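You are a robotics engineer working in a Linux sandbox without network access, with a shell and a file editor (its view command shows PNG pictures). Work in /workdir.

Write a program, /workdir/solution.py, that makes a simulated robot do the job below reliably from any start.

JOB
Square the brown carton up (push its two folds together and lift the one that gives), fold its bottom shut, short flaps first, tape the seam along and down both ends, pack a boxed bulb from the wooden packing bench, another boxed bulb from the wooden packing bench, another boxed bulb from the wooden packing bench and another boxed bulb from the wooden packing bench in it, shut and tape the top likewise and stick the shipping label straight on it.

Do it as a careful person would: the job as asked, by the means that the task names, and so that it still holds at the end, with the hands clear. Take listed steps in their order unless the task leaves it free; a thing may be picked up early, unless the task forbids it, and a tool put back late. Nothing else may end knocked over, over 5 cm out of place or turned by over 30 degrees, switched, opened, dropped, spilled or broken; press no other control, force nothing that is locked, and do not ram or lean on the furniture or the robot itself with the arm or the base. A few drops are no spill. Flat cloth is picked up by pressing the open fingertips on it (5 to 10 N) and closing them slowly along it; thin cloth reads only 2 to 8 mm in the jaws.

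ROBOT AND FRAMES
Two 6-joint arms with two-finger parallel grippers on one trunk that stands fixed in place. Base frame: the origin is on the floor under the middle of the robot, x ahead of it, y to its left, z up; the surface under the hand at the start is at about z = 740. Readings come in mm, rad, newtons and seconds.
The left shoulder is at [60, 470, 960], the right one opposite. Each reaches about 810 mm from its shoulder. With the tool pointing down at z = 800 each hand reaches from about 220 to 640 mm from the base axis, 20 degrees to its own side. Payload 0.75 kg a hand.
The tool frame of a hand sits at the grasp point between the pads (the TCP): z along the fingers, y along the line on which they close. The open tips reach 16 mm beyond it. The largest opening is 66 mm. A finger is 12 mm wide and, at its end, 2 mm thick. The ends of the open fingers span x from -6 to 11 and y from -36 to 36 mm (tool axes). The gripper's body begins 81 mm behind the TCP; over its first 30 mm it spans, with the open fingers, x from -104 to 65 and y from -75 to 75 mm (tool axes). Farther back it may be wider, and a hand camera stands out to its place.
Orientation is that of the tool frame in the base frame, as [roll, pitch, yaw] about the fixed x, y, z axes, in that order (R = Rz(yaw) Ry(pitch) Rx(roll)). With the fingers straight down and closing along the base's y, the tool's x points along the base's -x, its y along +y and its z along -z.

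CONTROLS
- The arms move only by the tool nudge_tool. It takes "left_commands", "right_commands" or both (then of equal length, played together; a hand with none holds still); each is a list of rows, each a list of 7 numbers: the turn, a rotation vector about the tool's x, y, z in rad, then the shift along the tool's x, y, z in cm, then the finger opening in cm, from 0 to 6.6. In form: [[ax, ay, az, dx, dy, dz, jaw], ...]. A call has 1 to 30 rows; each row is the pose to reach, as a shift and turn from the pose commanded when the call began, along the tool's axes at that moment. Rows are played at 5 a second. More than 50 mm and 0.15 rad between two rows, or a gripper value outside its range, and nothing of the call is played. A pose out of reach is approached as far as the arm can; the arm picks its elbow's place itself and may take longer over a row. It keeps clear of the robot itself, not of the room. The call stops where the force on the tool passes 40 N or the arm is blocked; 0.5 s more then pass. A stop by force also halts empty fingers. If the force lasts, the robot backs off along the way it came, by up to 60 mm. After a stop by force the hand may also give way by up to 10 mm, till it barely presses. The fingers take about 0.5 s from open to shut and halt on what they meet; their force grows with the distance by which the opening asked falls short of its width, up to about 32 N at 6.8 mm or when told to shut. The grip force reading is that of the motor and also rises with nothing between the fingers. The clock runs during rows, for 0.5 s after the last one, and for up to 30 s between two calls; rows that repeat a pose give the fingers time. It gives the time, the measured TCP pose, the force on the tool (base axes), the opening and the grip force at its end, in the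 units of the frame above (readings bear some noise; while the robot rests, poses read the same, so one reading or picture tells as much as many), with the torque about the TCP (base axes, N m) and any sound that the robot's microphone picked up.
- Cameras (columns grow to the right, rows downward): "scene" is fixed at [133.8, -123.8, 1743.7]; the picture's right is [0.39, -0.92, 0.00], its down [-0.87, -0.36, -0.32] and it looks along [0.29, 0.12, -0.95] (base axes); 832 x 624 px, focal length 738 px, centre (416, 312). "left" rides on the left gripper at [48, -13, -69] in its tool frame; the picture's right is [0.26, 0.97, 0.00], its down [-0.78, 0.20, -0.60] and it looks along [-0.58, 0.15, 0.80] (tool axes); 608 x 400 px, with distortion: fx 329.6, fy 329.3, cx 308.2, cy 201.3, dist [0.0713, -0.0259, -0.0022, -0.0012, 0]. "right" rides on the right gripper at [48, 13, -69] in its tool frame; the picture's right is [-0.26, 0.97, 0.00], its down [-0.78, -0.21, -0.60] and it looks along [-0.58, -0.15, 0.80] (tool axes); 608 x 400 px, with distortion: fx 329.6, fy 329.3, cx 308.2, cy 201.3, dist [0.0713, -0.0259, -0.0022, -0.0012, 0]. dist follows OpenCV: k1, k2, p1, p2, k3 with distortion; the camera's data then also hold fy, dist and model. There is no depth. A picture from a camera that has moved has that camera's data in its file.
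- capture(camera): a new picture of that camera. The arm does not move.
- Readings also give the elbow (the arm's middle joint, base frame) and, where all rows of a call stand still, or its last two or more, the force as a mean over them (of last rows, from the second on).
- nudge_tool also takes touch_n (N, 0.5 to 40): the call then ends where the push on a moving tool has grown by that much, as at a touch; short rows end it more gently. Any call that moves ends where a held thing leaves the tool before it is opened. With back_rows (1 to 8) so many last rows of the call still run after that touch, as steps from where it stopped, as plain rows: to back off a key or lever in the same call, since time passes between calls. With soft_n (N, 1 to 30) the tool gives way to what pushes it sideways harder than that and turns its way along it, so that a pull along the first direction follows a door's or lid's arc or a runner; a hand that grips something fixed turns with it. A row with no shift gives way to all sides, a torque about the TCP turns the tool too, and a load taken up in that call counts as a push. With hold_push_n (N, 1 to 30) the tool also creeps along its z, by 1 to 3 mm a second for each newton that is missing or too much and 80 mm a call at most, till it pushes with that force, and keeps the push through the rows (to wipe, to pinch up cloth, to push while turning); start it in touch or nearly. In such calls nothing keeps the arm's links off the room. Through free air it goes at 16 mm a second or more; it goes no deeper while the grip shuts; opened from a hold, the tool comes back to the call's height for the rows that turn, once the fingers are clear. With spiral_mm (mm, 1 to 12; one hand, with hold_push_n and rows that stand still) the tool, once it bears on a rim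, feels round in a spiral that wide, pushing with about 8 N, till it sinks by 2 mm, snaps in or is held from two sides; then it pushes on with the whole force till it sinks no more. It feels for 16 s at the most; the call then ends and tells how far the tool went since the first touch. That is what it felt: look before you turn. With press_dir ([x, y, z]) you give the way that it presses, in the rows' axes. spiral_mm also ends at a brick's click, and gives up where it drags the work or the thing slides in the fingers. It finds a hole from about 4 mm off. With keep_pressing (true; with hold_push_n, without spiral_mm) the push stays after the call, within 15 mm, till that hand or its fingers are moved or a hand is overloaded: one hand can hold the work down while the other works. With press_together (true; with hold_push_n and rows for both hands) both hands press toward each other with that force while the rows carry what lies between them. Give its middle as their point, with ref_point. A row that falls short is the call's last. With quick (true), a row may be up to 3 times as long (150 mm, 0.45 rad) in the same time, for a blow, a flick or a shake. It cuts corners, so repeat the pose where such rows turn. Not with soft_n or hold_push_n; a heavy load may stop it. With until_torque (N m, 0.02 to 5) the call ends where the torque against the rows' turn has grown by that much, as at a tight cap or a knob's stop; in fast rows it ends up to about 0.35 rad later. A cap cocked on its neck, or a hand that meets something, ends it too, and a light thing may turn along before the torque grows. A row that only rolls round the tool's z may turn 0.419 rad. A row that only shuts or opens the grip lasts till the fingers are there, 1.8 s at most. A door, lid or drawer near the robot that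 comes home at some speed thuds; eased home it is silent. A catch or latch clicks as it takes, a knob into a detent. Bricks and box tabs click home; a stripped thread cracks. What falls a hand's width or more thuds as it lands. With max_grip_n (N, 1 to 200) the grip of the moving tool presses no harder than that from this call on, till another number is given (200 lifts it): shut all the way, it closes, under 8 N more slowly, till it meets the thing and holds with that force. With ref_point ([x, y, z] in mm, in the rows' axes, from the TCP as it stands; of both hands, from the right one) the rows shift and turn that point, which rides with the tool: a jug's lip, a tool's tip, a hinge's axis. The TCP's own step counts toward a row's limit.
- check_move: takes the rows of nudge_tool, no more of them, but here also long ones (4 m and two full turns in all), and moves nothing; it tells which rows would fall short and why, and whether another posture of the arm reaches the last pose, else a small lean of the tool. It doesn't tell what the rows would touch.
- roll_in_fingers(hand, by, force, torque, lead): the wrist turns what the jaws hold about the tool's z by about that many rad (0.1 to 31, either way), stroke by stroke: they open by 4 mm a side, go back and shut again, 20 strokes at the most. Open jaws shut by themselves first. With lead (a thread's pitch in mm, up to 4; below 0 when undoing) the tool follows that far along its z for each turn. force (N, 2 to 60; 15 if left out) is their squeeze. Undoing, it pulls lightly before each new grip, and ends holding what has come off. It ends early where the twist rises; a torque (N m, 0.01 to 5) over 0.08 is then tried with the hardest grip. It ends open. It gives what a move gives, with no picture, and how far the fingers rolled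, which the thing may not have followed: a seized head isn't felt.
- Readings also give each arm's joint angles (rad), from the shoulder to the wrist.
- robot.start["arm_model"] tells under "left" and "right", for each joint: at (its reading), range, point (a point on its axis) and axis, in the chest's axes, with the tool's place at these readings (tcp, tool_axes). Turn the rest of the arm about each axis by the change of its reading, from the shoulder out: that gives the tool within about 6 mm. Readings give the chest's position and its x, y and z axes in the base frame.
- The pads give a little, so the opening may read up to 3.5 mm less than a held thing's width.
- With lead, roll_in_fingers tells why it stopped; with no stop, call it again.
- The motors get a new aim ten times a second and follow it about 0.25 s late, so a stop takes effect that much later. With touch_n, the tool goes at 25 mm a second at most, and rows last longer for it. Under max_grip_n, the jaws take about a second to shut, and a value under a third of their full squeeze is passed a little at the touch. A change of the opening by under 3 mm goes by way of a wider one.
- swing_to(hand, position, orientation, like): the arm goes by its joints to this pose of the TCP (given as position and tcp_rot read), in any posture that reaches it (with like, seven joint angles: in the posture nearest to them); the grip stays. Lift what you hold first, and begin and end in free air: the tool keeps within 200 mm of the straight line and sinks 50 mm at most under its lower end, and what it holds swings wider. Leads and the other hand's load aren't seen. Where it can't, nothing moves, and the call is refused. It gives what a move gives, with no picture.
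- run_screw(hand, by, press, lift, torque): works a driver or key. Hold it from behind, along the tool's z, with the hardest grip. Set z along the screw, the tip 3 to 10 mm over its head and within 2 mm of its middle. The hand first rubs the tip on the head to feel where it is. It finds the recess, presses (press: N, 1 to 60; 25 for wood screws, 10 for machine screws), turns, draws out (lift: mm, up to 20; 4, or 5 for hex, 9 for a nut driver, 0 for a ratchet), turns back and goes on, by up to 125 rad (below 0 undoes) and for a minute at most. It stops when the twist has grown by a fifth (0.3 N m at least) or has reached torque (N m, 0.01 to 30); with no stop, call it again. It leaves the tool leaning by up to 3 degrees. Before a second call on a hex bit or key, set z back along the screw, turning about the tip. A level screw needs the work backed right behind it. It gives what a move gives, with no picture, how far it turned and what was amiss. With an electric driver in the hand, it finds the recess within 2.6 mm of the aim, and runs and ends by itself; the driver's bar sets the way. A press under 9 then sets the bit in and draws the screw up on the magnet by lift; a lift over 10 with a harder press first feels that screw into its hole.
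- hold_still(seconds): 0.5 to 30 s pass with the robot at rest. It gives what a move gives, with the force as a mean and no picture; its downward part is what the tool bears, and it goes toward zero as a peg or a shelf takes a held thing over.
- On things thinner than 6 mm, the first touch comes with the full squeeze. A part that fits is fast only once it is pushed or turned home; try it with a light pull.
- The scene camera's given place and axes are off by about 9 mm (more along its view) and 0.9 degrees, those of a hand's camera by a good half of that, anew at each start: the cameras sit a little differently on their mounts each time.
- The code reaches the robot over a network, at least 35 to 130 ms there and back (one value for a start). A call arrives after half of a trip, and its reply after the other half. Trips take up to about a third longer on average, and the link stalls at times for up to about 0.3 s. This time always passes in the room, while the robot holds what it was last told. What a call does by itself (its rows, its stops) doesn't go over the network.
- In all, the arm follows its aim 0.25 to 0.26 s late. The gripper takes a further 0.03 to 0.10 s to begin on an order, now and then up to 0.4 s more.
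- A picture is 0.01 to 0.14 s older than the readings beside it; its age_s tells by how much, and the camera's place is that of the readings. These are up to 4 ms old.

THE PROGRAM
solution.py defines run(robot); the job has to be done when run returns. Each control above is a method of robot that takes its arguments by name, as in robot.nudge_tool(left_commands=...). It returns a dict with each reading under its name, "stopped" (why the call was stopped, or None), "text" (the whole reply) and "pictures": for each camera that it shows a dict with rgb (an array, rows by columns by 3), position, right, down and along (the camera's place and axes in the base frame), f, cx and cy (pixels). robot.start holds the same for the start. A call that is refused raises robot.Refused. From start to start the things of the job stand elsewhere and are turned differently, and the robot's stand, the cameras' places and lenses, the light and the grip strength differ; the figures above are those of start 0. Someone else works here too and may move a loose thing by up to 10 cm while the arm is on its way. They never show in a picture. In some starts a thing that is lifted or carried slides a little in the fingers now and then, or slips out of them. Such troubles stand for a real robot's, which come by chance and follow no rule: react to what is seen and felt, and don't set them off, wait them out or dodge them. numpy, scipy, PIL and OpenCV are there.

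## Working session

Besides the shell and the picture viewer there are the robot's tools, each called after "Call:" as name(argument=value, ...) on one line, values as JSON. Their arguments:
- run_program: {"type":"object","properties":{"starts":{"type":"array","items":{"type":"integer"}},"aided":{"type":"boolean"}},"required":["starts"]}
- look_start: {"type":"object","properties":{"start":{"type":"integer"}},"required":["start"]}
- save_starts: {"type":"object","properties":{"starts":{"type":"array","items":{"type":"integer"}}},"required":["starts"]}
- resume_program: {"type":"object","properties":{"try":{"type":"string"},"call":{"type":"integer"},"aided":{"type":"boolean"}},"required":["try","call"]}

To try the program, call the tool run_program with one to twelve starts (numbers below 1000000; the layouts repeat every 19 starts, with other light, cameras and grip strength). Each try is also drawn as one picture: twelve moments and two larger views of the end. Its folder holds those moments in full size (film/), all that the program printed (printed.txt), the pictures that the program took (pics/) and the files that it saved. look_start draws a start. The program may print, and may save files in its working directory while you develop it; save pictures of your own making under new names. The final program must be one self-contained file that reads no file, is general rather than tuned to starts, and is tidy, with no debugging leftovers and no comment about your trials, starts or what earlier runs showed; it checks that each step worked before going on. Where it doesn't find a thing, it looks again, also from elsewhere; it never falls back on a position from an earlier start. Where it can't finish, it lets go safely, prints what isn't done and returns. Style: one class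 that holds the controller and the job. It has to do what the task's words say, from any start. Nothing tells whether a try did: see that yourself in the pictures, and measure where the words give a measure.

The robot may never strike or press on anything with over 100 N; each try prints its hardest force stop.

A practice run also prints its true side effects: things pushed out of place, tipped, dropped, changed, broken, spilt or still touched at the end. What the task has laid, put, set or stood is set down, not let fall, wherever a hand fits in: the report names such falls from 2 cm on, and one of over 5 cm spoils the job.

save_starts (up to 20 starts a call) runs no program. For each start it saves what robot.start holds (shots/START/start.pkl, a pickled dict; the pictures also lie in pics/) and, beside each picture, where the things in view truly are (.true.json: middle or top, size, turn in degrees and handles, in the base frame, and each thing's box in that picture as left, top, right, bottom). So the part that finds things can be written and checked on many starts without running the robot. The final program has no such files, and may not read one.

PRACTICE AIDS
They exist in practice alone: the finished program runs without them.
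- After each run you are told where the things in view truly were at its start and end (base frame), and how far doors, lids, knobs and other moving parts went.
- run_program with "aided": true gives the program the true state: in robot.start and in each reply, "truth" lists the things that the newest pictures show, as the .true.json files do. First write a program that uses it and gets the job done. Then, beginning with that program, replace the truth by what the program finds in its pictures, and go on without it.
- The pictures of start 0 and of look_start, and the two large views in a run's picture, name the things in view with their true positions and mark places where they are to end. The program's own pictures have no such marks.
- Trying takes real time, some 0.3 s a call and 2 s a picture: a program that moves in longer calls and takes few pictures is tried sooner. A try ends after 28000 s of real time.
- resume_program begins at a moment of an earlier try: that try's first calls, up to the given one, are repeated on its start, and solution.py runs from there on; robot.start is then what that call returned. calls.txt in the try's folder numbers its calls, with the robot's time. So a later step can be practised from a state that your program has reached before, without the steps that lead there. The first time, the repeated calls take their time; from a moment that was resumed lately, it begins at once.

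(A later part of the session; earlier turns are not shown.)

```bash
cd /workdir/src; wc -l *.py; cat f_tape.py
```

```text
   257 a_head.py
   247 a_shapes.py
   151 b_ctrl.py
   327 c_see.py
   337 d_job.py
   263 f_tape.py
    55 g_label.py
   136 g_main.py
   210 h.py
     1 t1.py
    19 t2.py
    13 t3.py
    18 t4.py
     4 z_run.py
  2038 total
    # ------------------------------------------------------------------ the tape gun

    def gun_arc(self, lying):
        """Tool poses that raise the lying gun's handle about its nose, lift it off and draw it near.

        The nose is first dragged nearer where the arm would not reach, and the hand is twisted a
        little against the handle where the wrist would be at its stop.
        """
        overturned = lying[2, 2] < 0
        nose, grip = pose([ROLLER_RADIUS, 0, 29 if overturned else -29]), place(self.held, 9 * Z)
        for drag, twist in product(range(0, 181, 30), sorted(range(-14, 15, 2), key=abs)):
            R = (lying @ gun_grasp(180 * overturned))[:3, :3] @ turn(Z, twist)
            arc = [pose(place(lying @ pose(-drag * X * (angle != 0)) @ nose @ pose(R=turn(Y, angle)) @ inverse(nose), grip), R)
                   @ pose(-9 * Z) for angle in np.linspace(0, self.hang() - 180 if overturned else min(self.hang(), 80), 8)]
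            x, y, z = arc[-1][:3, 3]
            near = np.array([self.near_edge + 175, min(y, -560), z + 30])
            arc += [pose([x, y, z + 28], R), pose(near, turn(Z, bearing(near) - bearing((x, y))) @ R)]
            angles = [solve("right", T, 0.07) for T in arc]
            if all(q is not None and q[2] > 0.75 and q[4] > 0.3 for q in angles) and np.ptp([q[5] for q in angles]) < 1.2:
                return arc
        raise Mishap("the tape gun is out of reach")

    def shift_gun(self, gun):
        """Draw the gun to its place, turning it where there is room. One that stands on edge is then tipped over."""
        def strain(way):
            return max(np.inf if q is None else abs(q[5]) for q in (solve("right", T, 0.07) for T in way))

        start, home = (pose(place(T, HANDLE) - 2 * Z, aim(-Z, T[:3, 0])) for T in (gun, self.gun_home))
        home[2, 3], twist = start[2, 3], wrap(yaw_of(home) - yaw_of(start))
        if abs(twist) > 35:
            middle = [self.near_edge / 2 + 318, -620, start[2, 3]]
            way = [pose(middle, turn(Z, angle) @ start[:3, :3]) @ pose(-76 * X) for angle in np.linspace(0, np.clip(twist, -120, 120), 7)]
            way = [start, *way] + [home] * int(abs(twist) < 120)
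        elif on_edge(gun):
            foot = pose([*place(gun, HANDLE - 22 * Z)[:2], BENCH])
            way = [foot @ pose(R=turn(np.cross(gun[:3, 2], Z), angle)) @ inverse(foot) @ start for angle in range(0, 49, 8)]
        else:
            way = [start, home]
        way = [shifted(start, 150 * Z), *way, shifted(way[-1] @ pose(-50 * Z), 10 * Z), shifted(way[-1] @ pose(-50 * Z), 100 * Z)]
        way = min(([T @ pose(R=turn(Z, flip)) for T in way] for flip in (0, 180)), key=strain)
        self.swing({"right": way[0]}, 58)
        self.move("right", shifted(way[1], 45 * Z), speed=100)
        self.move("right", way[1], speed=60, touch_n=20)
        if not 14 < self.grip("right", 0, FIRM_GRIP) < 36:
            raise Mishap("the tape gun is not in the fingers")
        self.move("right", *way[2:-2], speed=70, spin=0.35)
        self.grip("right", 50)
        self.move("right", *way[-2:], speed=60)

    def gun_in_place(self):
        """Find the gun, and bring it to its place if it has fallen or was left elsewhere."""
        for attempt in range(6):
            gun = self.find_gun()
            if self.gun_home is None:
                return gun
            off = np.linalg.norm((gun - self.gun_home)[:2] @ [-142, 51 * (gun[2, 2] > 0), 0, 1])
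            if not on_edge(gun) and off < 45 + 50 * (gun[2, 2] < 0) and gun[:3, 0] @ self.gun_home[:3, 0] > cos(22):
                return gun
            self.shift_gun(gun)
        raise Mishap("the tape gun does not stay in its place")

    def take_gun(self, gun, loose):
        """Take the gun by its handle and raise it. It is carried low, in case it slips."""
        self.held = gun_grasp(GUN_HANG) if gun[2, 2] > 0 else gun_grasp(180 - GUN_HANG, 0, -11)
        views = [shifted(self.gun_arc(gun)[0] @ pose(R=turn(Y, lean)), 130 * Z) for lean in (25, 12, 0)]
        self.swing({"right": max(views, key=lambda T: solve("right", T, 0.05) is not None)}, OPEN)
        gun = self.confirm(gun_thing(gun, np.divide(KNOWN, 3)), "right", [0])
        arc = self.gun_arc(gun)
        self.swing({"right": shifted(arc[0], 110 * Z)}, 50)
        self.move("right", arc[0], speed=80)
        if not 14 < self.grip("right", 0, loose) < 28:
            raise Mishap("the tape gun is not in the fingers")
        if self.gun_home is None:
            self.gun_home = gun
        self.load["right"] = GUN_WEIGHT / 2, np.zeros(3)
        self.move("right", *arc[1:-2], speed=80)
        self.grip("right", 0, FIRM_GRIP)
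        self.load["right"] = GUN_WEIGHT, place(inverse(self.held), GUN_MASS_CENTRE)
        self.move("right", *arc[-2:], speed=100)

    def hang(self):
        return np.degrees(np.arctan2(self.held[0, 2], -self.held[2, 2]))

    def beside_carton(self):
        """Where the hanging gun has room to turn."""
        return pose([self.near_edge + 195, -550, BENCH + 50], self.upright_gun(0, 0, 90)[:3, :3])

    def settle_gun(self, room=0):
        """Show the gun to the left camera and tell how well it fits. One that hangs too steeply is let swivel back."""
        shown = pose([self.near_edge + 190, -520, BENCH + 50 + room], aim(turn(Z, -25) @ -X, -Z))
        self.swing({"right": shown @ gun_grasp(GUN_HANG)}, pace=0.7)
        for attempt in range(5):
            eye = np.array([230, -170, 1130]) + attempt % 2 * np.array([-20, -20, 20])
            self.swing({"left": viewpoint("left", eye, place(shown, [-130, 50, 0]))}, OPEN)
            held, fit = self.measure_gun()
            if fit > 0.62 - 0.03 * attempt:
                self.held = held
                if self.hang() < 77 or attempt > 2:
                    return fit
                self.swing({"right": shown @ gun_grasp(56 - 3 * attempt)}, pace=0.7)
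                self.grip("right", 0, LOOSE_GRIPS[0])
                self.grip("right", 0, FIRM_GRIP)
                self.swing({"right": shown @ gun_grasp(GUN_HANG)}, pace=0.7)
        raise Mishap("the tape gun is not to be seen in the fingers")

    def fetch_gun(self):
        """Take up the gun ready for taping. One that sits badly in the fingers is laid down and taken anew."""
        for loose, enough in zip(LOOSE_GRIPS, (0.8, 0.75, 0.68)):
            self.take_gun(self.gun_in_place(), loose)
            fit = self.settle_gun()
            along, _, across = place(self.held, 9 * Z) - HANDLE
            if fit > enough and 61 < self.hang() < 78 and abs(along) < 25 and across < -6:
                return self.swing({"right": self.beside_carton() @ self.held}, pace=0.7)
            self.put_gun_back()
        raise Mishap("the tape gun sits badly in the fingers")

    def upright_gun(self, y, z, lean):
        """The gun with its roller at (y, z) in the carton's middle plane and its handle raised by lean.

        It is aimed a little aside, against the way in which the wrist yields on the walls and on top.
        """
        aside = np.interp(z, [TOP - 10, TOP + ROLLER_RADIUS], [-3.5, 3.5])
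        return self.carton @ pose([aside, y, z], aim(-X, -Y * cos(lean) - Z * sin(lean)))

    def roller(self, y, z, lean, force=(0, 0), play=0):
        """The goal that has the roller at (y, z) in the carton's middle plane, pushing with force.

        A push turns the handle to one end of its play (-1 or 1), so the hand turns ahead by as much.
        A gun that hangs more steeply than the wrist can follow is tilted a little.
        """
        gun = self.upright_gun(y, z, lean) @ pose(R=turn(Y, max(self.hang() - 74, 0)))
        T, wrench, jaw = goal(gun @ self.held, self.carton[:3, 1:3] @ force, point=gun[:3, 3])
        return pose(T[:3, 3], turn(gun[:3, 2], HANDLE_PLAY * play) @ T[:3, :3]), wrench, jaw

    def on_top(self, x, y, heading, camera, up=0, force=0, jaw=OPEN):
        """The goal of a hand with its fingertips on the shut flaps."""
        back = cos(heading) * X + sin(heading) * Y
        R = aim(-back * cos(37) - Z * sin(37), camera * Z)
        return goal(self.carton @ tips_at([x, y, TOP + 3 + up], R), -force * Z, jaw)

    def hold_flaps(self):
        """Press both long flaps down with the left hand's open fingertips astride the seam."""
        self.swing({"left": self.on_top(0, 70, 90, -1, 150)[0]}, OPEN)
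        self.unmoved()
        self.move("left", self.on_top(0, 70, 90, -1, 70), speed=120)
        self.press_down("left", partial(self.on_top, 0, 70, 90, -1), HOLD_PRESS)
        if self.miss("left")[2] > 12:
            raise Mishap("the flaps do not shut")
        self.folds[2:] = 90

    def correct_hold(self, aside, up=0):
        """Take note that the upright gun's roller is by so much farther along the carton's x, and higher."""
        along, _, across = place(self.held, 9 * Z) - HANDLE
        self.held = gun_grasp(self.hang() - np.degrees(aside / HANDLE[0]), along + up, -11 - across)

    def run_tape(self):
        """Roll one strip up the far end, along the seam and down the near end."""
        end, low, r = HALF[1] + CARD / 2, TOP - TAPE_LEG, ROLLER_RADIUS
        on_far, on_top, on_near = ((WALL_PRESS, 0), -1), ((0, -TOP_PRESS), -1), ((-WALL_PRESS, 0), 1)
        at_side = partial(self.on_top, 64, 74, 35, 1, jaw=16)

        def roll(*waypoints, speed=25, spin=0.15):
            self.move("right", *[self.roller(*waypoint) for waypoint in waypoints], speed=speed, spin=spin)

        def miss_at(y, z):
            wanted = place(self.carton, [0, y, z])
            return (place(self.tool("right") @ inverse(self.aimed("right")), wanted) - wanted) @ self.carton[:3, :3]

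        def feel(*waypoint):
            """Press the roller on, and go by where it truly meets the carton from here on."""
            y, z, lean, (sideways, _), _ = waypoint
            for limit in (7, 5):
                roll(waypoint, speed=26)
                miss = np.clip(miss_at(y, z)[1 if sideways else 2], -limit, limit)
                if sideways:
                    self.carton = self.carton @ pose(miss * Y)
                else:
                    self.held = pose(-miss / sin(lean) * X) @ self.held
                if abs(miss) < 2.5:
                    return

        def steer(*waypoint):
            """Bring the pressed roller over the seam."""
            aside, _, seen = self.see_roller(eye)
            if seen:
                self.correct_hold(np.clip(aside, -15, 15))
            roll(waypoint, speed=35)

        roll((-end - 40, TOP + 16, 88), speed=120)
        eye = self.sight_seam()
        aside, up, seen = self.see_roller(eye)
        x, _, z = place(inverse(self.carton) @ self.tool("right") @ inverse(self.held), 0 * X)
        if not seen or abs(up - z) > 20:
            raise Mishap("the tape gun has slid in the fingers")
        self.correct_hold(aside - x + 3, up - z - 3)
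        roll((-end - 25, low, 92), speed=70)
        roll((-end - r, low, 92))
        feel(-end - r, low, 92, *on_far)
        roll((-end - r, TOP - 14, 90, *on_far), (-end - r, TOP - 2, 80, *on_far))
        roll((-end - r + 2, TOP + 8, 76, (4.5, -0.5), -1), (-end - 5, TOP + r + 7, 74, (1, -1), -1),
             (-end + 7, TOP + r + 6, 74, (1, -2), -1), speed=10)
        roll((-end + 9, TOP + r, 74, *on_top), (-end + 15, TOP + r, 64, *on_top), speed=10)
        for y in (-85, -65):
            steer(y, TOP + r, 64, *on_top)
        self.move("left", self.on_top(0, 70, 90, -1), self.on_top(0, 80, 90, -1, 75), speed=60)
        self.swing({"left": self.on_top(72, 92, 35, 1, 65)[0]}, 16)
        self.move("left", at_side(15), speed=80)
        self.press_down("left", at_side, HOLD_PRESS + 3)
        for y in (-40, 35):
            feel(y, TOP + r, 64, *on_top)
        roll((end - 15, TOP + r, 64, *on_top), speed=35)
        roll((end, TOP + r, 64, *on_top), (end + 6, TOP + r - 2, 64, (0, -4), -1), speed=8)
        for wider in (1, 8, 14):
            roll((end + r + 3 + wider, TOP + 2 - wider, 63, (0, 0), -1),
                 (end + r + 5 + wider, TOP - 8 - wider, 56, (0, 0), 0.3), speed=30, spin=0.25)
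            roll((end + r + 1, TOP - 16 - wider, 54, (-1, 0), 0.5), (end + r, TOP - 21 - wider / 2, 52, *on_near), speed=12)
            if miss_at(end + r, TOP - 21)[2] < 14:
                break
        feel(end + r, TOP - 24, 50, *on_near)
        roll((end + r, TOP - 32, 43, *on_near), (end + r, low, 40, *on_near))
        roll((end + r, low, 60, (-4.5, 0), 1), spin=0.2)
        roll((end + r + 12, low, 62), (end + r + 10, TOP + r + 12, 76), speed=50, spin=0.3)
        self.move("left", at_side(), at_side(60), speed=60)
        self.park("left")
        self.withdraw_gun()

    def withdraw_gun(self):
        """Lift the gun over flaps that may have sprung up, and take it to the carton's side."""
        _, now, _ = place(inverse(self.carton) @ self.aimed("right") @ inverse(self.held), 0 * X)
        over = [self.upright_gun(y, TOP + 72, 72) @ gun_grasp(60) for y in (np.clip(1.15 * now, -165, 155), -165)]
        self.move("right", *over, shifted(self.beside_carton() @ self.held, 70 * Z), speed=150)

    def put_gun_back(self):
        """Set the gun's nose down where it lay, then lower the handle about it."""
        if self.gun_has_slid():
            self.settle_gun(70)
        arc = self.gun_arc(self.gun_home)
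        self.swing({"right": arc[-1]}, pace=0.7)
        self.move("right", arc[-2], speed=100)
        self.move("right", arc[-3], speed=50)
        self.grip("right", 0, LOOSE_GRIPS[0])
        self.load["right"] = GUN_WEIGHT / 2, np.zeros(3)
        self.move("right", *arc[-4::-1], speed=70)
        self.load["right"] = None
        self.grip("right", 50)
        self.move("right", shifted(arc[0], 130 * Z), speed=100)

    def tidy_gun(self):
        """See that the gun lies as it lay at first."""
        gun = self.gun_in_place()
        if gun[2, 2] < 0:
            self.take_gun(gun, LOOSE_GRIPS[0])
            self.settle_gun()
            self.put_gun_back()
            self.gun_in_place()
        self.park("right")

    def tape(self):
        self.fetch_gun()
        self.hold_flaps()
        self.run_tape()
        self.put_gun_back()
```

```bash
cd /workdir/src; cat g_main.py h.py t1.py t3.py b.sh
```

```text
    def put_label_on(self):
        if not self.has_label:
            self.take_label()
        self.stick_label()

    def label_shows(self):
        """Whether the newest pictures show the label lying straight on the carton."""
        label = self.locate(thing(partial(label_shape, BROWN), shifted(self.label_spot(), Z)), self.pictures)
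        return label.fit > 0.6 and np.less(apart(pose_of(label), self.label_spot()), (25, 0.17)).all()

    # ------------------------------------------------------------------ getting clear

    def draw_back(self, hand, height=1050):
        """Take a hand back along its fingers, then up, as far as it reaches."""
        way = [self.aimed(hand)]
        for step in [5 * Z - 15 * way[0][:3, 2]] * 2 + [20 * Z] * 20:
            if way[-1][2, 3] < height and solve(hand, shifted(way[-1], step), 0.05) is not None:
                way.append(shifted(way[-1], step))
        self.move(hand, *way, speed=100)

    def return_bulb(self):
        if self.taken_from is not None and self.opening("left") > 42:
            self.draw_back("left", 1000)
            self.set_down(self.taken_from)

    def return_gun(self):
        if self.load["right"] is not None and 14 < self.opening("right") < 30:
            if np.linalg.norm((self.aimed("right") - self.carton)[:2, 3]) < 300:
                self.park("left")
                self.withdraw_gun()
            self.put_gun_back()

    def let_go(self, hand):
        self.load[hand] = self.taken_from = None
        if hand == "right" or not self.has_label:
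            self.grip(hand, OPEN)
        self.draw_back(hand)

    def retreat(self):
        """Put back what the hands hold and get them clear, as far as that goes."""
        for part in (partial(self.synchronise, "left"), self.return_bulb, partial(self.let_go, "left"),
                     partial(self.synchronise, "right"), self.return_gun, partial(self.let_go, "right"), self.park):
            try:
                part()
            except (Mishap, self.robot.Refused) as mishap:
                print("Getting clear:", mishap)

    # ------------------------------------------------------------------ the job

    def bring(self, where):
        """Move the carton to the place for a step, unless it is about there."""
        for attempt in range(2):
            if self.folds is None:
                now, spot, go = self.blank, self.blank_spot(), self.drag_blank
            else:
                now, spot = self.carton, where(self.carton[2, 3] - BENCH) @ pose(R=self.carton_level())
                go = partial(self.shift_carton, spot)
            if np.less(apart(now, spot), (35, 0.2) if self.folds is None else (18, 0.09)).all():
                return
            self.doubts = [self.carton_thing()]
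            go()
            self.see_carton()

    def see_carton(self):
        self.find_carton(*self.doubts)
        self.doubts = []

    def work(self, where, act, done):
        """Do a step on the carton at its place, and see whether it worked."""
        if self.doubts:
            self.see_carton()
            if done():
                return
        if where and not self.has_label:
            self.bring(where)
        self.doubts = [self.carton_thing()]
        act()
        self.see_carton()
        if not done():
            raise Mishap("the pictures show that it did not work")

    def turn_upright(self):
        """Take the carton's taped side as its bottom from here on."""
        self.carton, self.folds = self.carton @ pose(R=turn(Y, 180)), np.array([0.0, 90, 0, 0, 0, 0])

    def steps(self):
        """The job as a list of what is to be done and how."""
        def step(what, where, act, done):
            return what, partial(self.work, where, act, done)

        def roll(what, where, above, up):
            return step(what, where, partial(self.roll_carton, HALF[2] + FLAP, above), lambda: self.carton[:3, 2] @ up > 0.7)

        def close(side):
            fold, work = f"fold the {side} shut", self.work_spot
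            return [step(fold, work, partial(self.crease_flap, -1), lambda: self.folds[2] > 18 and min(self.folds[4:]) > 35),
                    step(fold, work, partial(self.crease_flap, 1), lambda: self.folds[3] > 18),
                    step(fold, work, self.press_flaps, lambda: min(self.folds[2:]) > 38),
                    step(f"tape the {side}", self.station, self.tape, lambda: min(self.folds[2:]) == 90 and self.tape_shows())]

        quarters = (-1, 1), (-1, -1), (1, 1), (1, -1)
        return [("find the things", self.survey),
                *[("move the bulbs out of the way", partial(self.clear_bulb, index)) for index in range(4)],
                step("square the carton up", self.blank_spot, self.square, lambda: self.folds is not None),
                roll("stand the carton on end", None, HALF[2] + FLAP, Z),
                *close("bottom"),
                roll("turn the carton over", self.work_spot, TOP, X),
                roll("turn the carton over", self.work_spot, TOP, -Z),
                ("turn the carton over", self.turn_upright),
                step("open the top", self.work_spot, self.spread_flaps, lambda: max(self.folds[2:4]) < -8),
                *[step(f"pack bulb {index + 1}", self.work_spot, partial(self.pack_bulb, index, *quarter),
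                       lambda index=index: index not in self.bulbs) for index, quarter in enumerate(quarters)],
                *close("top"),
                step("stick the label on", self.station, self.put_label_on, self.label_shows),
                ("put the tape gun back", self.tidy_gun)]

    def attempt(self, what, step):
        """Do a step; after a mishap get clear and try again. Tell whether it is done."""
        for attempt in range(TRIES):
            self.again = attempt > 0
            try:
                step()
                return True
            except (Mishap, self.robot.Refused) as mishap:
                print(f"Trying to {what}: {mishap}")
                self.retreat()
        return False

    def run(self):
        steps = self.steps()
        for number, (what, step) in enumerate(steps):
            if not self.attempt(what, step):
                print("Not done:", "; ".join(dict.fromkeys(what for what, _ in steps[number:])))
                return
        print("The carton is packed, taped and labelled.")

# ======================= development harness =======================
from scipy.optimize import least_squares
import pickle, os, sys, traceback, glob
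np.set_printoptions(precision=2,suppress=True,linewidth=200)
MOCK=os.getcwd().startswith('/tmp/mock')
_log=sys.stdout if MOCK else open('log.txt','w')
def say(*a): print(*a,file=_log,flush=True)
def f0(v): return '['+' '.join(str(int(round(float(x)))) for x in v)+']'
def hand_points(j):
    P=[]
    for z in (16,0,-25,-50,-80):
        for s in (1,-1):
            for x in (-6,min(6+(16-z)*.34,30)): P.append([x,s*(j/2+2+min((16-z)*.42,25)),z])
    P+=[[x,y,z] for x in (-35,35) for y in (-75,-35,0,35,75) for z in (-81,-105)]
    P+=[[x,y,z] for x in (-104,-70) for y in (-25,25) for z in (-95,-135)]+[[65,y,z] for y in (-30,30) for z in (-69,-120)]
    P+=[[35*cos(a),35*sin(a),z] for a in range(0,360,60) for z in (-150,-200,-235)]
    return np.array(P)
def boxdist(T,half,P):
    d=np.abs(place(inverse(T),P))-half
    return (np.linalg.norm(np.maximum(d,0),axis=1)+np.minimum(d.max(1),0)).min()
class Dev(Packer):
    QUIET=True; WATCH=('brown carton','shipping label')
    def __init__(s,robot):
        if RESUME and not MOCK:
            s.robot=robot; s.reply=robot.start
        else: super().__init__(robot); s.number=0
        s.truth={}; s.shown={}; s.states={}; s.tr=[]; s.note(robot.start)
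        if RESUME and not MOCK:
            S=min((pickle.load(open(f,'rb')) for f in glob.glob(f'/workdir/runs/{RESUME}*/states.pkl')),key=lambda S:min(abs(k-s.reply['time'])+np.linalg.norm(pickle.loads(v).get('sent',{}).get('left',np.eye(4))[:3,3]-s.reply['left_position'])/100 for k,v in S.items())); s.states={k:v for k,v in S.items() if k<=s.reply['time']+.35}
            say('resume',s.reply['time'],max(s.states)); s.__dict__.update(pickle.loads(s.states[max(s.states)])); s.doubts=[]; s.__dict__.setdefault('gun_home',None); s.__dict__.setdefault('has_label',False)
    def keep(s):
        s.states[round(s.reply['time'],1)]=pickle.dumps({k:v for k,v in s.__dict__.items() if k not in('robot','reply','states','shown','tr','pictures','doubts','handle_seen') and not callable(v) and k[0]!='_'})
        pickle.dump(s.states,open('states.pkl','wb'))
    def note(s,r):
        s.tr=r.get('truth',[])
        for t in s.tr:
            if t['name']=='boxed bulb': s.tb=getattr(s,'tb',[])[-11:]+[t]
            if t['name']!='boxed bulb': s.truth[t['name'].replace('brown carton ','')]=t
    def show(s):
        o=[]
        for t in s.tr:
            n=t['name'].replace('brown carton ','')
            if 'now' in t: o.append(f"{''.join(w[0] for w in n.split())}={t['now']:.0f}")
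            elif n in s.WATCH: o.append(f"{n.split()[-1]}{f0(t['centre'])}y{t['yaw']:.0f}t{t['tilt']}")
        key=lambda x:x.split('=')[0].split('[')[0]; o=[x.replace('=-0','=0') for x in sorted(o)]
        new=[x for x in o if s.shown.get(key(x))!=x and key(x) not in('rw','bw')]; s.shown.update({key(x):x for x in o})
        if new and not MOCK: say('   T:',' '.join(new))
    def obstacles(s):
        e=getattr(s,'near_edge',205)+35
        o={'plat':(pose([0,0,800]),[160,420,90])}
        if hasattr(s,'label'):
            o['feeder']=(s.label@pose([14,0,-38]),[72,60,38]); o['leaflet']=(pose([e+305+50+5,-190+s.dy,873],turn(Y,19.7)),[5,210,143])
            fn=[f.name for f in traceback.extract_stack()]
            if 'swing' in fn or 'square' in fn or 'carry' in fn:
                for k,b in s.bulbs.items(): o[f'bulb{k}']=(b,BULB)
                if s.load['right'] is None: o['roll']=(s.gun0@pose([-101,60,0]),[50,50,29]); o['handle']=(s.gun0@pose([-231,34,0]),[64,11,14])
            if ('swing' in fn or 'withdraw_gun' in fn or 'take_gun' in fn or 'put_gun_back' in fn) and s.folds is not None: o['carton']=(s.carton,[82,122,58 if s.folds[2]>=90 else 100 if s.folds[2]>45 else 136])
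        return o
    def play(s,steps,**kw):
        for h in steps[0]:
            for i,st in enumerate(steps):
                if solve(h,st[h][0]) is None: say('UNREACHABLE',h,i,len(steps),f0(st[h][0][:3,3]),st[h][0][:3,2],'wrist',np.linalg.norm(place(st[h][0],-200*Z)-[60,470*SIDE[h],960]).round()); break
        if MOCK:
            o=[]
            for h in steps[0]:
                Q=np.array([solve(h,st[h][0]) for st in steps if solve(h,st[h][0]) is not None]).reshape(-1,6)
                if len(Q) and (np.abs(np.diff(Q,axis=0)).max(initial=0)>.5 or (Q-JOINT_LOW).min()<.06 or (JOINT_HIGH-Q).min()<.06 or Q[:,4].min()<.15 or Q[:,2].min()<.45): o.append(f'{h} joints {Q.min(0)} {Q.max(0)}')
                P=np.vstack([place(st[h][0],hand_points(st[h][2] if st[h][2] is not None else s.jaw[h])) for st in steps])
                if s.load[h] is not None: P=np.vstack([P]+[place(st[h][0]@inverse(s.held),GUNP) for st in steps])
                if s.load[h] is not None and s.load[h][0]>3:
                    lo=min(place(st[h][0]@inverse(s.held),GUNP)[:,2].min() for st in steps)-BENCH
                    if lo<18: o.append(f'gun low {lo:.0f}')
                if h=='left' and s.has_label and 'swing' in [f.name for f in traceback.extract_stack()]: P=np.vstack([P]+[place(st[h][0],[[-38,0,115],[38,0,115]]) for st in steps])
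                for n,(T,half) in s.obstacles().items():
                    d=boxdist(T,np.array(half),P)
                    if d<10: o.append(f'{h} {n} {d:.0f}')
            if len(steps[0])==2 or True:
                d=min(np.linalg.norm(place(st.get('left',s.target['left'])[0],hand_points(66))[:,None]-place(st.get('right',s.target['right'])[0],hand_points(66)),axis=2).min() for st in steps)
                if d<35: o.append(f'hands {d:.0f}')
            if o: say('  !',s.where(),'; '.join(o))
        return super().play(steps,**kw)
    def where(s):
        st=[f for f in traceback.extract_stack() if f.name not in('play','follow','move','together','send','swing','where','watch','look','find','find_carton','see_carton','confirm','unmoved','grip','roll','feel','steer','<module>','run','_run_code')]
        return f'{st[-1].name}:{st[-1].lineno}' if st else ''
    def send(s,rows,options):
        ok=super().send(rows,options); L=s.reply
        if not MOCK and not (s.QUIET and ok and not s.where().startswith('square')):
            say(f"t{L['time']:.1f} {s.where()} "+' | '.join(f"{h[0]} {f0(s.tool(h)[:3,3])} e{f0(s.tool(h)[:3,3]-s.aimed(h)[:3,3])} F{f0(L[h+'_ft_force'])} j{L[h+'_opening']}" for h in rows[0]))
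        if L['stopped']: say('   STOP',L['stopped'][:160])
        for l in L['text'].split('\n'):
            if l and l!=L["stopped"] and not l.startswith(('left_','right_','time','chest','left joints allow','right joints allow','stops so far','heard: rip')): say('   >>',l[:200],s.where() if 'snap' in l else '')
        return ok
    def capture(s,camera):
        r=s.robot.capture(camera=camera); s.note(r); s.show(); return s.picture_from(camera,r['pictures'][camera])
    def look(s,*c): return [] if MOCK else super().look(*c)
    def press_down(s,hand,*a):
        super().press_down(hand,*a)
        if not MOCK and hand=='left': say('   hold',f0(s.miss(hand)),'z',round(s.tool(hand)[2,3]-s.carton[2,3],1),'F',f0(s.reply[hand+'_ft_force']))
    def grip(s,hand,jaw,force=200):
        o=super().grip(hand,jaw,force)
        if not MOCK and jaw==0: say('   grip',hand,o,s.reply[hand+'_gripper_force'])
        return 20 if MOCK and hand=='right' else o
    def survey(s):
        if not MOCK:
            t0=time.process_time(); super().survey(); say('  bench',round(s.near_edge),round(s.left_end),'blank',xyy(s.blank),'label',xyy(s.label),*[xyy(b) for b in s.bulbs.values()],'cpu',round(time.process_time()-t0))
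            return say('  ',*[f0(s.error[c]*([1e3]*6+[1]*3+[1e3]*3)) for c in CAMERAS])
        k=int(os.environ.get('K',10))
        L={}; exec(open('/workdir/dev/layouts.py').read().replace("__name__=='__main__'","0"),L); o,b=L['things'](k)
        lw=o.get('left wall',o.get('back wall')); yaw=np.degrees(np.arctan2(-lw['axis'][1],-lw['axis'][0]))
        s.blank=flat(*lw['centre'][:2],740,yaw)@pose([0,-120 if 'left wall' in o else 80,0])
        s.bulbs=dict(enumerate(sorted([flat(*t['centre'],t['yaw']) for t in b],key=lambda T:-T[1,3]))); t=o['shipping label']; s.label=flat(*t['centre'],t['yaw']+90)
        dx,dy=SHIFT.get(k,(0,0)); s.near_edge=205+dx; s.left_end=390+dy; s.dy=dy
        g=[float(v) for v in os.environ.get('G','424,-548,5').split(',')]; s.gun0=flat(g[0]+dx,g[1]+dy,769,g[2])@pose([142,-51,0])
        for h in HANDS: s.synchronise(h)
        s.park()
    def calibrate(s,*a):
        th=super().calibrate(*a); say('  fits',f0([t.fit*100 for t in th])); return th
    def find(s,items,hands=HANDS,**k):
        if not MOCK: return super().find(items,hands,**k)
        s.watch(items[0].guess[:3,3],hands); return items[0]
    def locate(s,item,pictures):
        g=item.guess; super().locate(item,pictures)
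        say('   locate',getattr(item.shape,'__name__','stuck')[:6],xyy(pose_of(item)),'z',round(item.guess[2,3]),'d',f0(pose_of(item)[:2,3]-g[:2,3]),f0(item.more+item.change[6:]),'fit',round(item.fit,2),int(item.count)); return item
    def confirm(s,item,hand,*a):
        if MOCK: return item.guess
        g=item.guess; s._all=[]
        try: return super().confirm(item,hand,*a)
        finally:
            item=max(s._all,key=lambda e:e.fit-apart(g,e.guess)[0]/400)
            say('   confirm',item.shape.__name__[:5],xyy(pose_of(item)),'d',(pose_of(item)-g)[:2,3].round(1),round(wrap(yaw_of(pose_of(item))-yaw_of(g)),1),'fit',round(item.fit,2),int(item.count),'tint',round(colour_share(s._pic,item),2),f0([e.fit*100 for e in s._all]))
    def adjust(s,things,*a,**k): super().adjust(things,*a,**k); s._fit=things[0].fit; s._pic=a[0][0]; s._all=getattr(s,'_all',[])[-2:]+[things[0]]
    def gun_has_slid(s):
        r=not MOCK and super().gun_has_slid()
        if r: say('   >> slid')
        return r
    def unmoved(s):
        if not MOCK: super().unmoved()
    def likeliest(s,item,pictures):
        if len(pictures)==1:
            n=s.search(item,pictures,(20,20),range(-6,7,2))[0]; f=s.search(item,pictures,(120,120),range(-39,40,3))[0]
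            say('   hover',s.where(),round(n[0]),f0((n[1]-item.guess)[:2,3]),'far',round(f[0]),f0((f[1]-item.guess)[:2,3]))
        return super().likeliest(item,pictures)
    def find_gun(s):
        if MOCK:
            for eye in ((320,-500,1100),(410,-600,1080),(250,-620,1050)): s.swing({'right':viewpoint('right',np.array(eye),np.array([450,-530,BENCH]))},OPEN)
            return s.gun0
        G=super().find_gun(); t=s.truth.get('red tape gun'); say('   gun',xyy(G),xyy(flat(*t['centre'],t['yaw'])@pose([142,-51,0])) if t else ''); return G
    def measure_gun(s):
        if MOCK: return gun_grasp(float(os.environ.get('H',70))),1
        old=s.held; s.held,fit=super().measure_gun(); say('   gun in hand',fit>.6,round(fit,2),'hang',round(s.hang(),1),'at',place(s.held,9*Z).round(1),'jaw',s.opening('right'))
        if s.truth:
            s.capture('left'); H,x=s.true_gun(); say('     true',x[:3].round(1),place(H,9*Z).round(1),'roller err',(inverse(s.held)-inverse(H))[:3,3].round(1))
        new,s.held=s.held,old
        return new,fit
    def sight_seam(s): return np.eye(4) if MOCK else super().sight_seam()
    def see_roller(s,eye):
        b=(inverse(s.carton)@s.tool('right')@inverse(s.held))[:3,3]
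        if MOCK: return (b[0]-3 if b[1]<-130 else 0),b[2]+3,True
        r=super().see_roller(eye); o=''
        if s.truth: H,x=s.true_gun(); o=f"true {f0((inverse(s.carton)@s.tool('right')@inverse(H))[:3,3])} {f0(x[:2])}"
        say('   roller',np.round(r[:2],1),r[2],'believed',b.round(1),'hang',round(s.hang(),1),o); return r
    def shift_gun(s,gun): say('   >> shift gun',xyy(gun),gun[2,2].round(1)); super().shift_gun(gun)
    def tape_shows(s):
        r=MOCK or super().tape_shows(); say('   tape shows',r); return r
    def move(s,hand,*g,**k):
        super().move(hand,*g,**k)
        if not MOCK and k.get('speed') in(26,12) and hand=='right':
            w=(s.aimed('right')@pose(R=turn(Y,0))@inverse(s.held))[:3,3]; m=(place(s.tool('right')@inverse(s.aimed('right')),w)-w)@s.carton[:3,:3]
            o=''
            if s.truth:
                s.capture('scene'); H,x=s.true_gun(); G=inverse(s.carton)@s.tool('right')@inverse(H); o=f'true roller {f0(G[:3,3])} hang,pry {f0(x[:2])}'
            say('   feel',m.round(1),'along',place(s.held,9*Z)[0].round(1),o)
    def pick_bulb(s,*a): s._hold=super().pick_bulb(*a); return s._hold
    def release_bulb(s,jaw):
        if s.truth and not MOCK and hasattr(s,'_hold'):
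            s.note(s.robot.capture(camera='left')); B=s.tool('left')@inverse(s._hold); t=min((t for t in s.tr if t['name']=='boxed bulb'),key=lambda t:np.linalg.norm(t['centre']-B[:3,3]),default=None)
            if t: say('   held bulb',f0(place(inverse(B),t['centre'])),'tilt',t.get('tilt'),'miss',f0(s.miss('left')))
        super().release_bulb(jaw)
    def look_for_bulbs(s): super().look_for_bulbs(); say('   bulbs',*[xyy(b)+'E'*int(on_end(b)) for b in s.bulbs.values()])
    def label_shows(s): return MOCK or super().label_shows()
    def retreat(s):
        say('RETREAT',traceback.format_exc().strip().split('\n')[-1],[f'{f.name}:{f.lineno}' for f in traceback.extract_tb(sys.exc_info()[2])][2:]); s.retreats=getattr(s,'retreats',0)+1
        if s.retreats>MAXRETREAT: raise SystemError('too many retreats')
        super().retreat()
    def true_gun(s):
        t=s.truth['red tape gun']; T=s.tool('right')
        mk=lambda x:pose(x[3:],turn(X,x[2])@turn(Z,x[1])@gun_grasp(x[0])[:3,:3])
        def f(x):
            G=T@inverse(mk(x))
            return np.r_[place(G,[-142,51,0])-t['centre'],place(G,HANDLE0)-t['handles'][0],np.degrees(np.arccos(G[2,2]))-t['tilt'],x[2]*.3,(x[4]-33)*.2]
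        r=least_squares(f,[70,0,0,-220,34,0])
        return mk(r.x),r.x
    def run(s):
        steps=s.steps()
        for s.number in range(s.number,min(len(steps),UNTIL+1)):
            what,step=steps[s.number]; s.keep(); say('==',s.number,what,round(s.reply['time'],1))
            if not s.attempt(what,step): return say('FAILED',what)
        s.number+=1; s.keep(); say('== end',round(s.reply['time'],1))
import time
def xyy(T): return '('+' '.join(f'{v:.0f}' for v in (*T[:2,3],yaw_of(T)))+')'
RESUME=None; UNTIL=99; MAXRETREAT=2
SHIFT={10:(0,100),1:(50,-50),5:(50,50),14:(50,50),8:(50,50),13:(50,50),3:(50,50),11:(50,50),2:(50,-50),6:(50,-50),16:(50,-50),17:(50,0),12:(50,0),9:(50,0)}
GUNP=np.array([[-101+53*cos(a),60.5+53*sin(a),z] for a in range(0,360,30) for z in (-28,28)]+[[x,y,z] for x in (11,-60) for y in (-11,11) for z in (-28,28)])
HANDLE0=np.array([-236,34,0])
def go(s): s.run()
def run(robot):
    s=Dev(robot)
    try: go(s)
    except Exception as e: say('ABORT',repr(e)); say('' if isinstance(e,SystemError) else traceback.format_exc()[-900:]); print('ABORT',repr(e))
RESUME=None; UNTIL=99; MAXRETREAT=7
RESUME=None; UNTIL=0; MAXRETREAT=9
def go(s):
    s.run(); s.carton=s.station(136)
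    for i in range(4):
        say('== fetch',i,round(s.reply['time']))
        if not s.attempt('fetch',s.fetch_gun): return say('FAILED')
        if i==3: s.put_gun_back(); break
        if i==1: s.swing({'right':s.gun_arc(s.gun_home)[-1]},pace=.7)
        if i==2: s.swing({'right':blend(s.aimed('right'),s.gun_arc(s.gun_home)[-1],.5)},pace=.7)
        try: s.grip('right',OPEN)
        except Mishap: pass
        s.wait(1); Packer.retreat(s)
    s.attempt('tidy',s.tidy_gun); say('== end',round(s.reply['time']))
#!/bin/bash
cd /workdir/src; cat a_head.py $(ls a_[i-z]*.py 2>/dev/null) b_ctrl.py $(ls c_*.py 2>/dev/null) d_job.py f_tape.py $(ls g_*.py 2>/dev/null) h.py "$@" > ../solution.py; python3 -m py_compile ../solution.py
```

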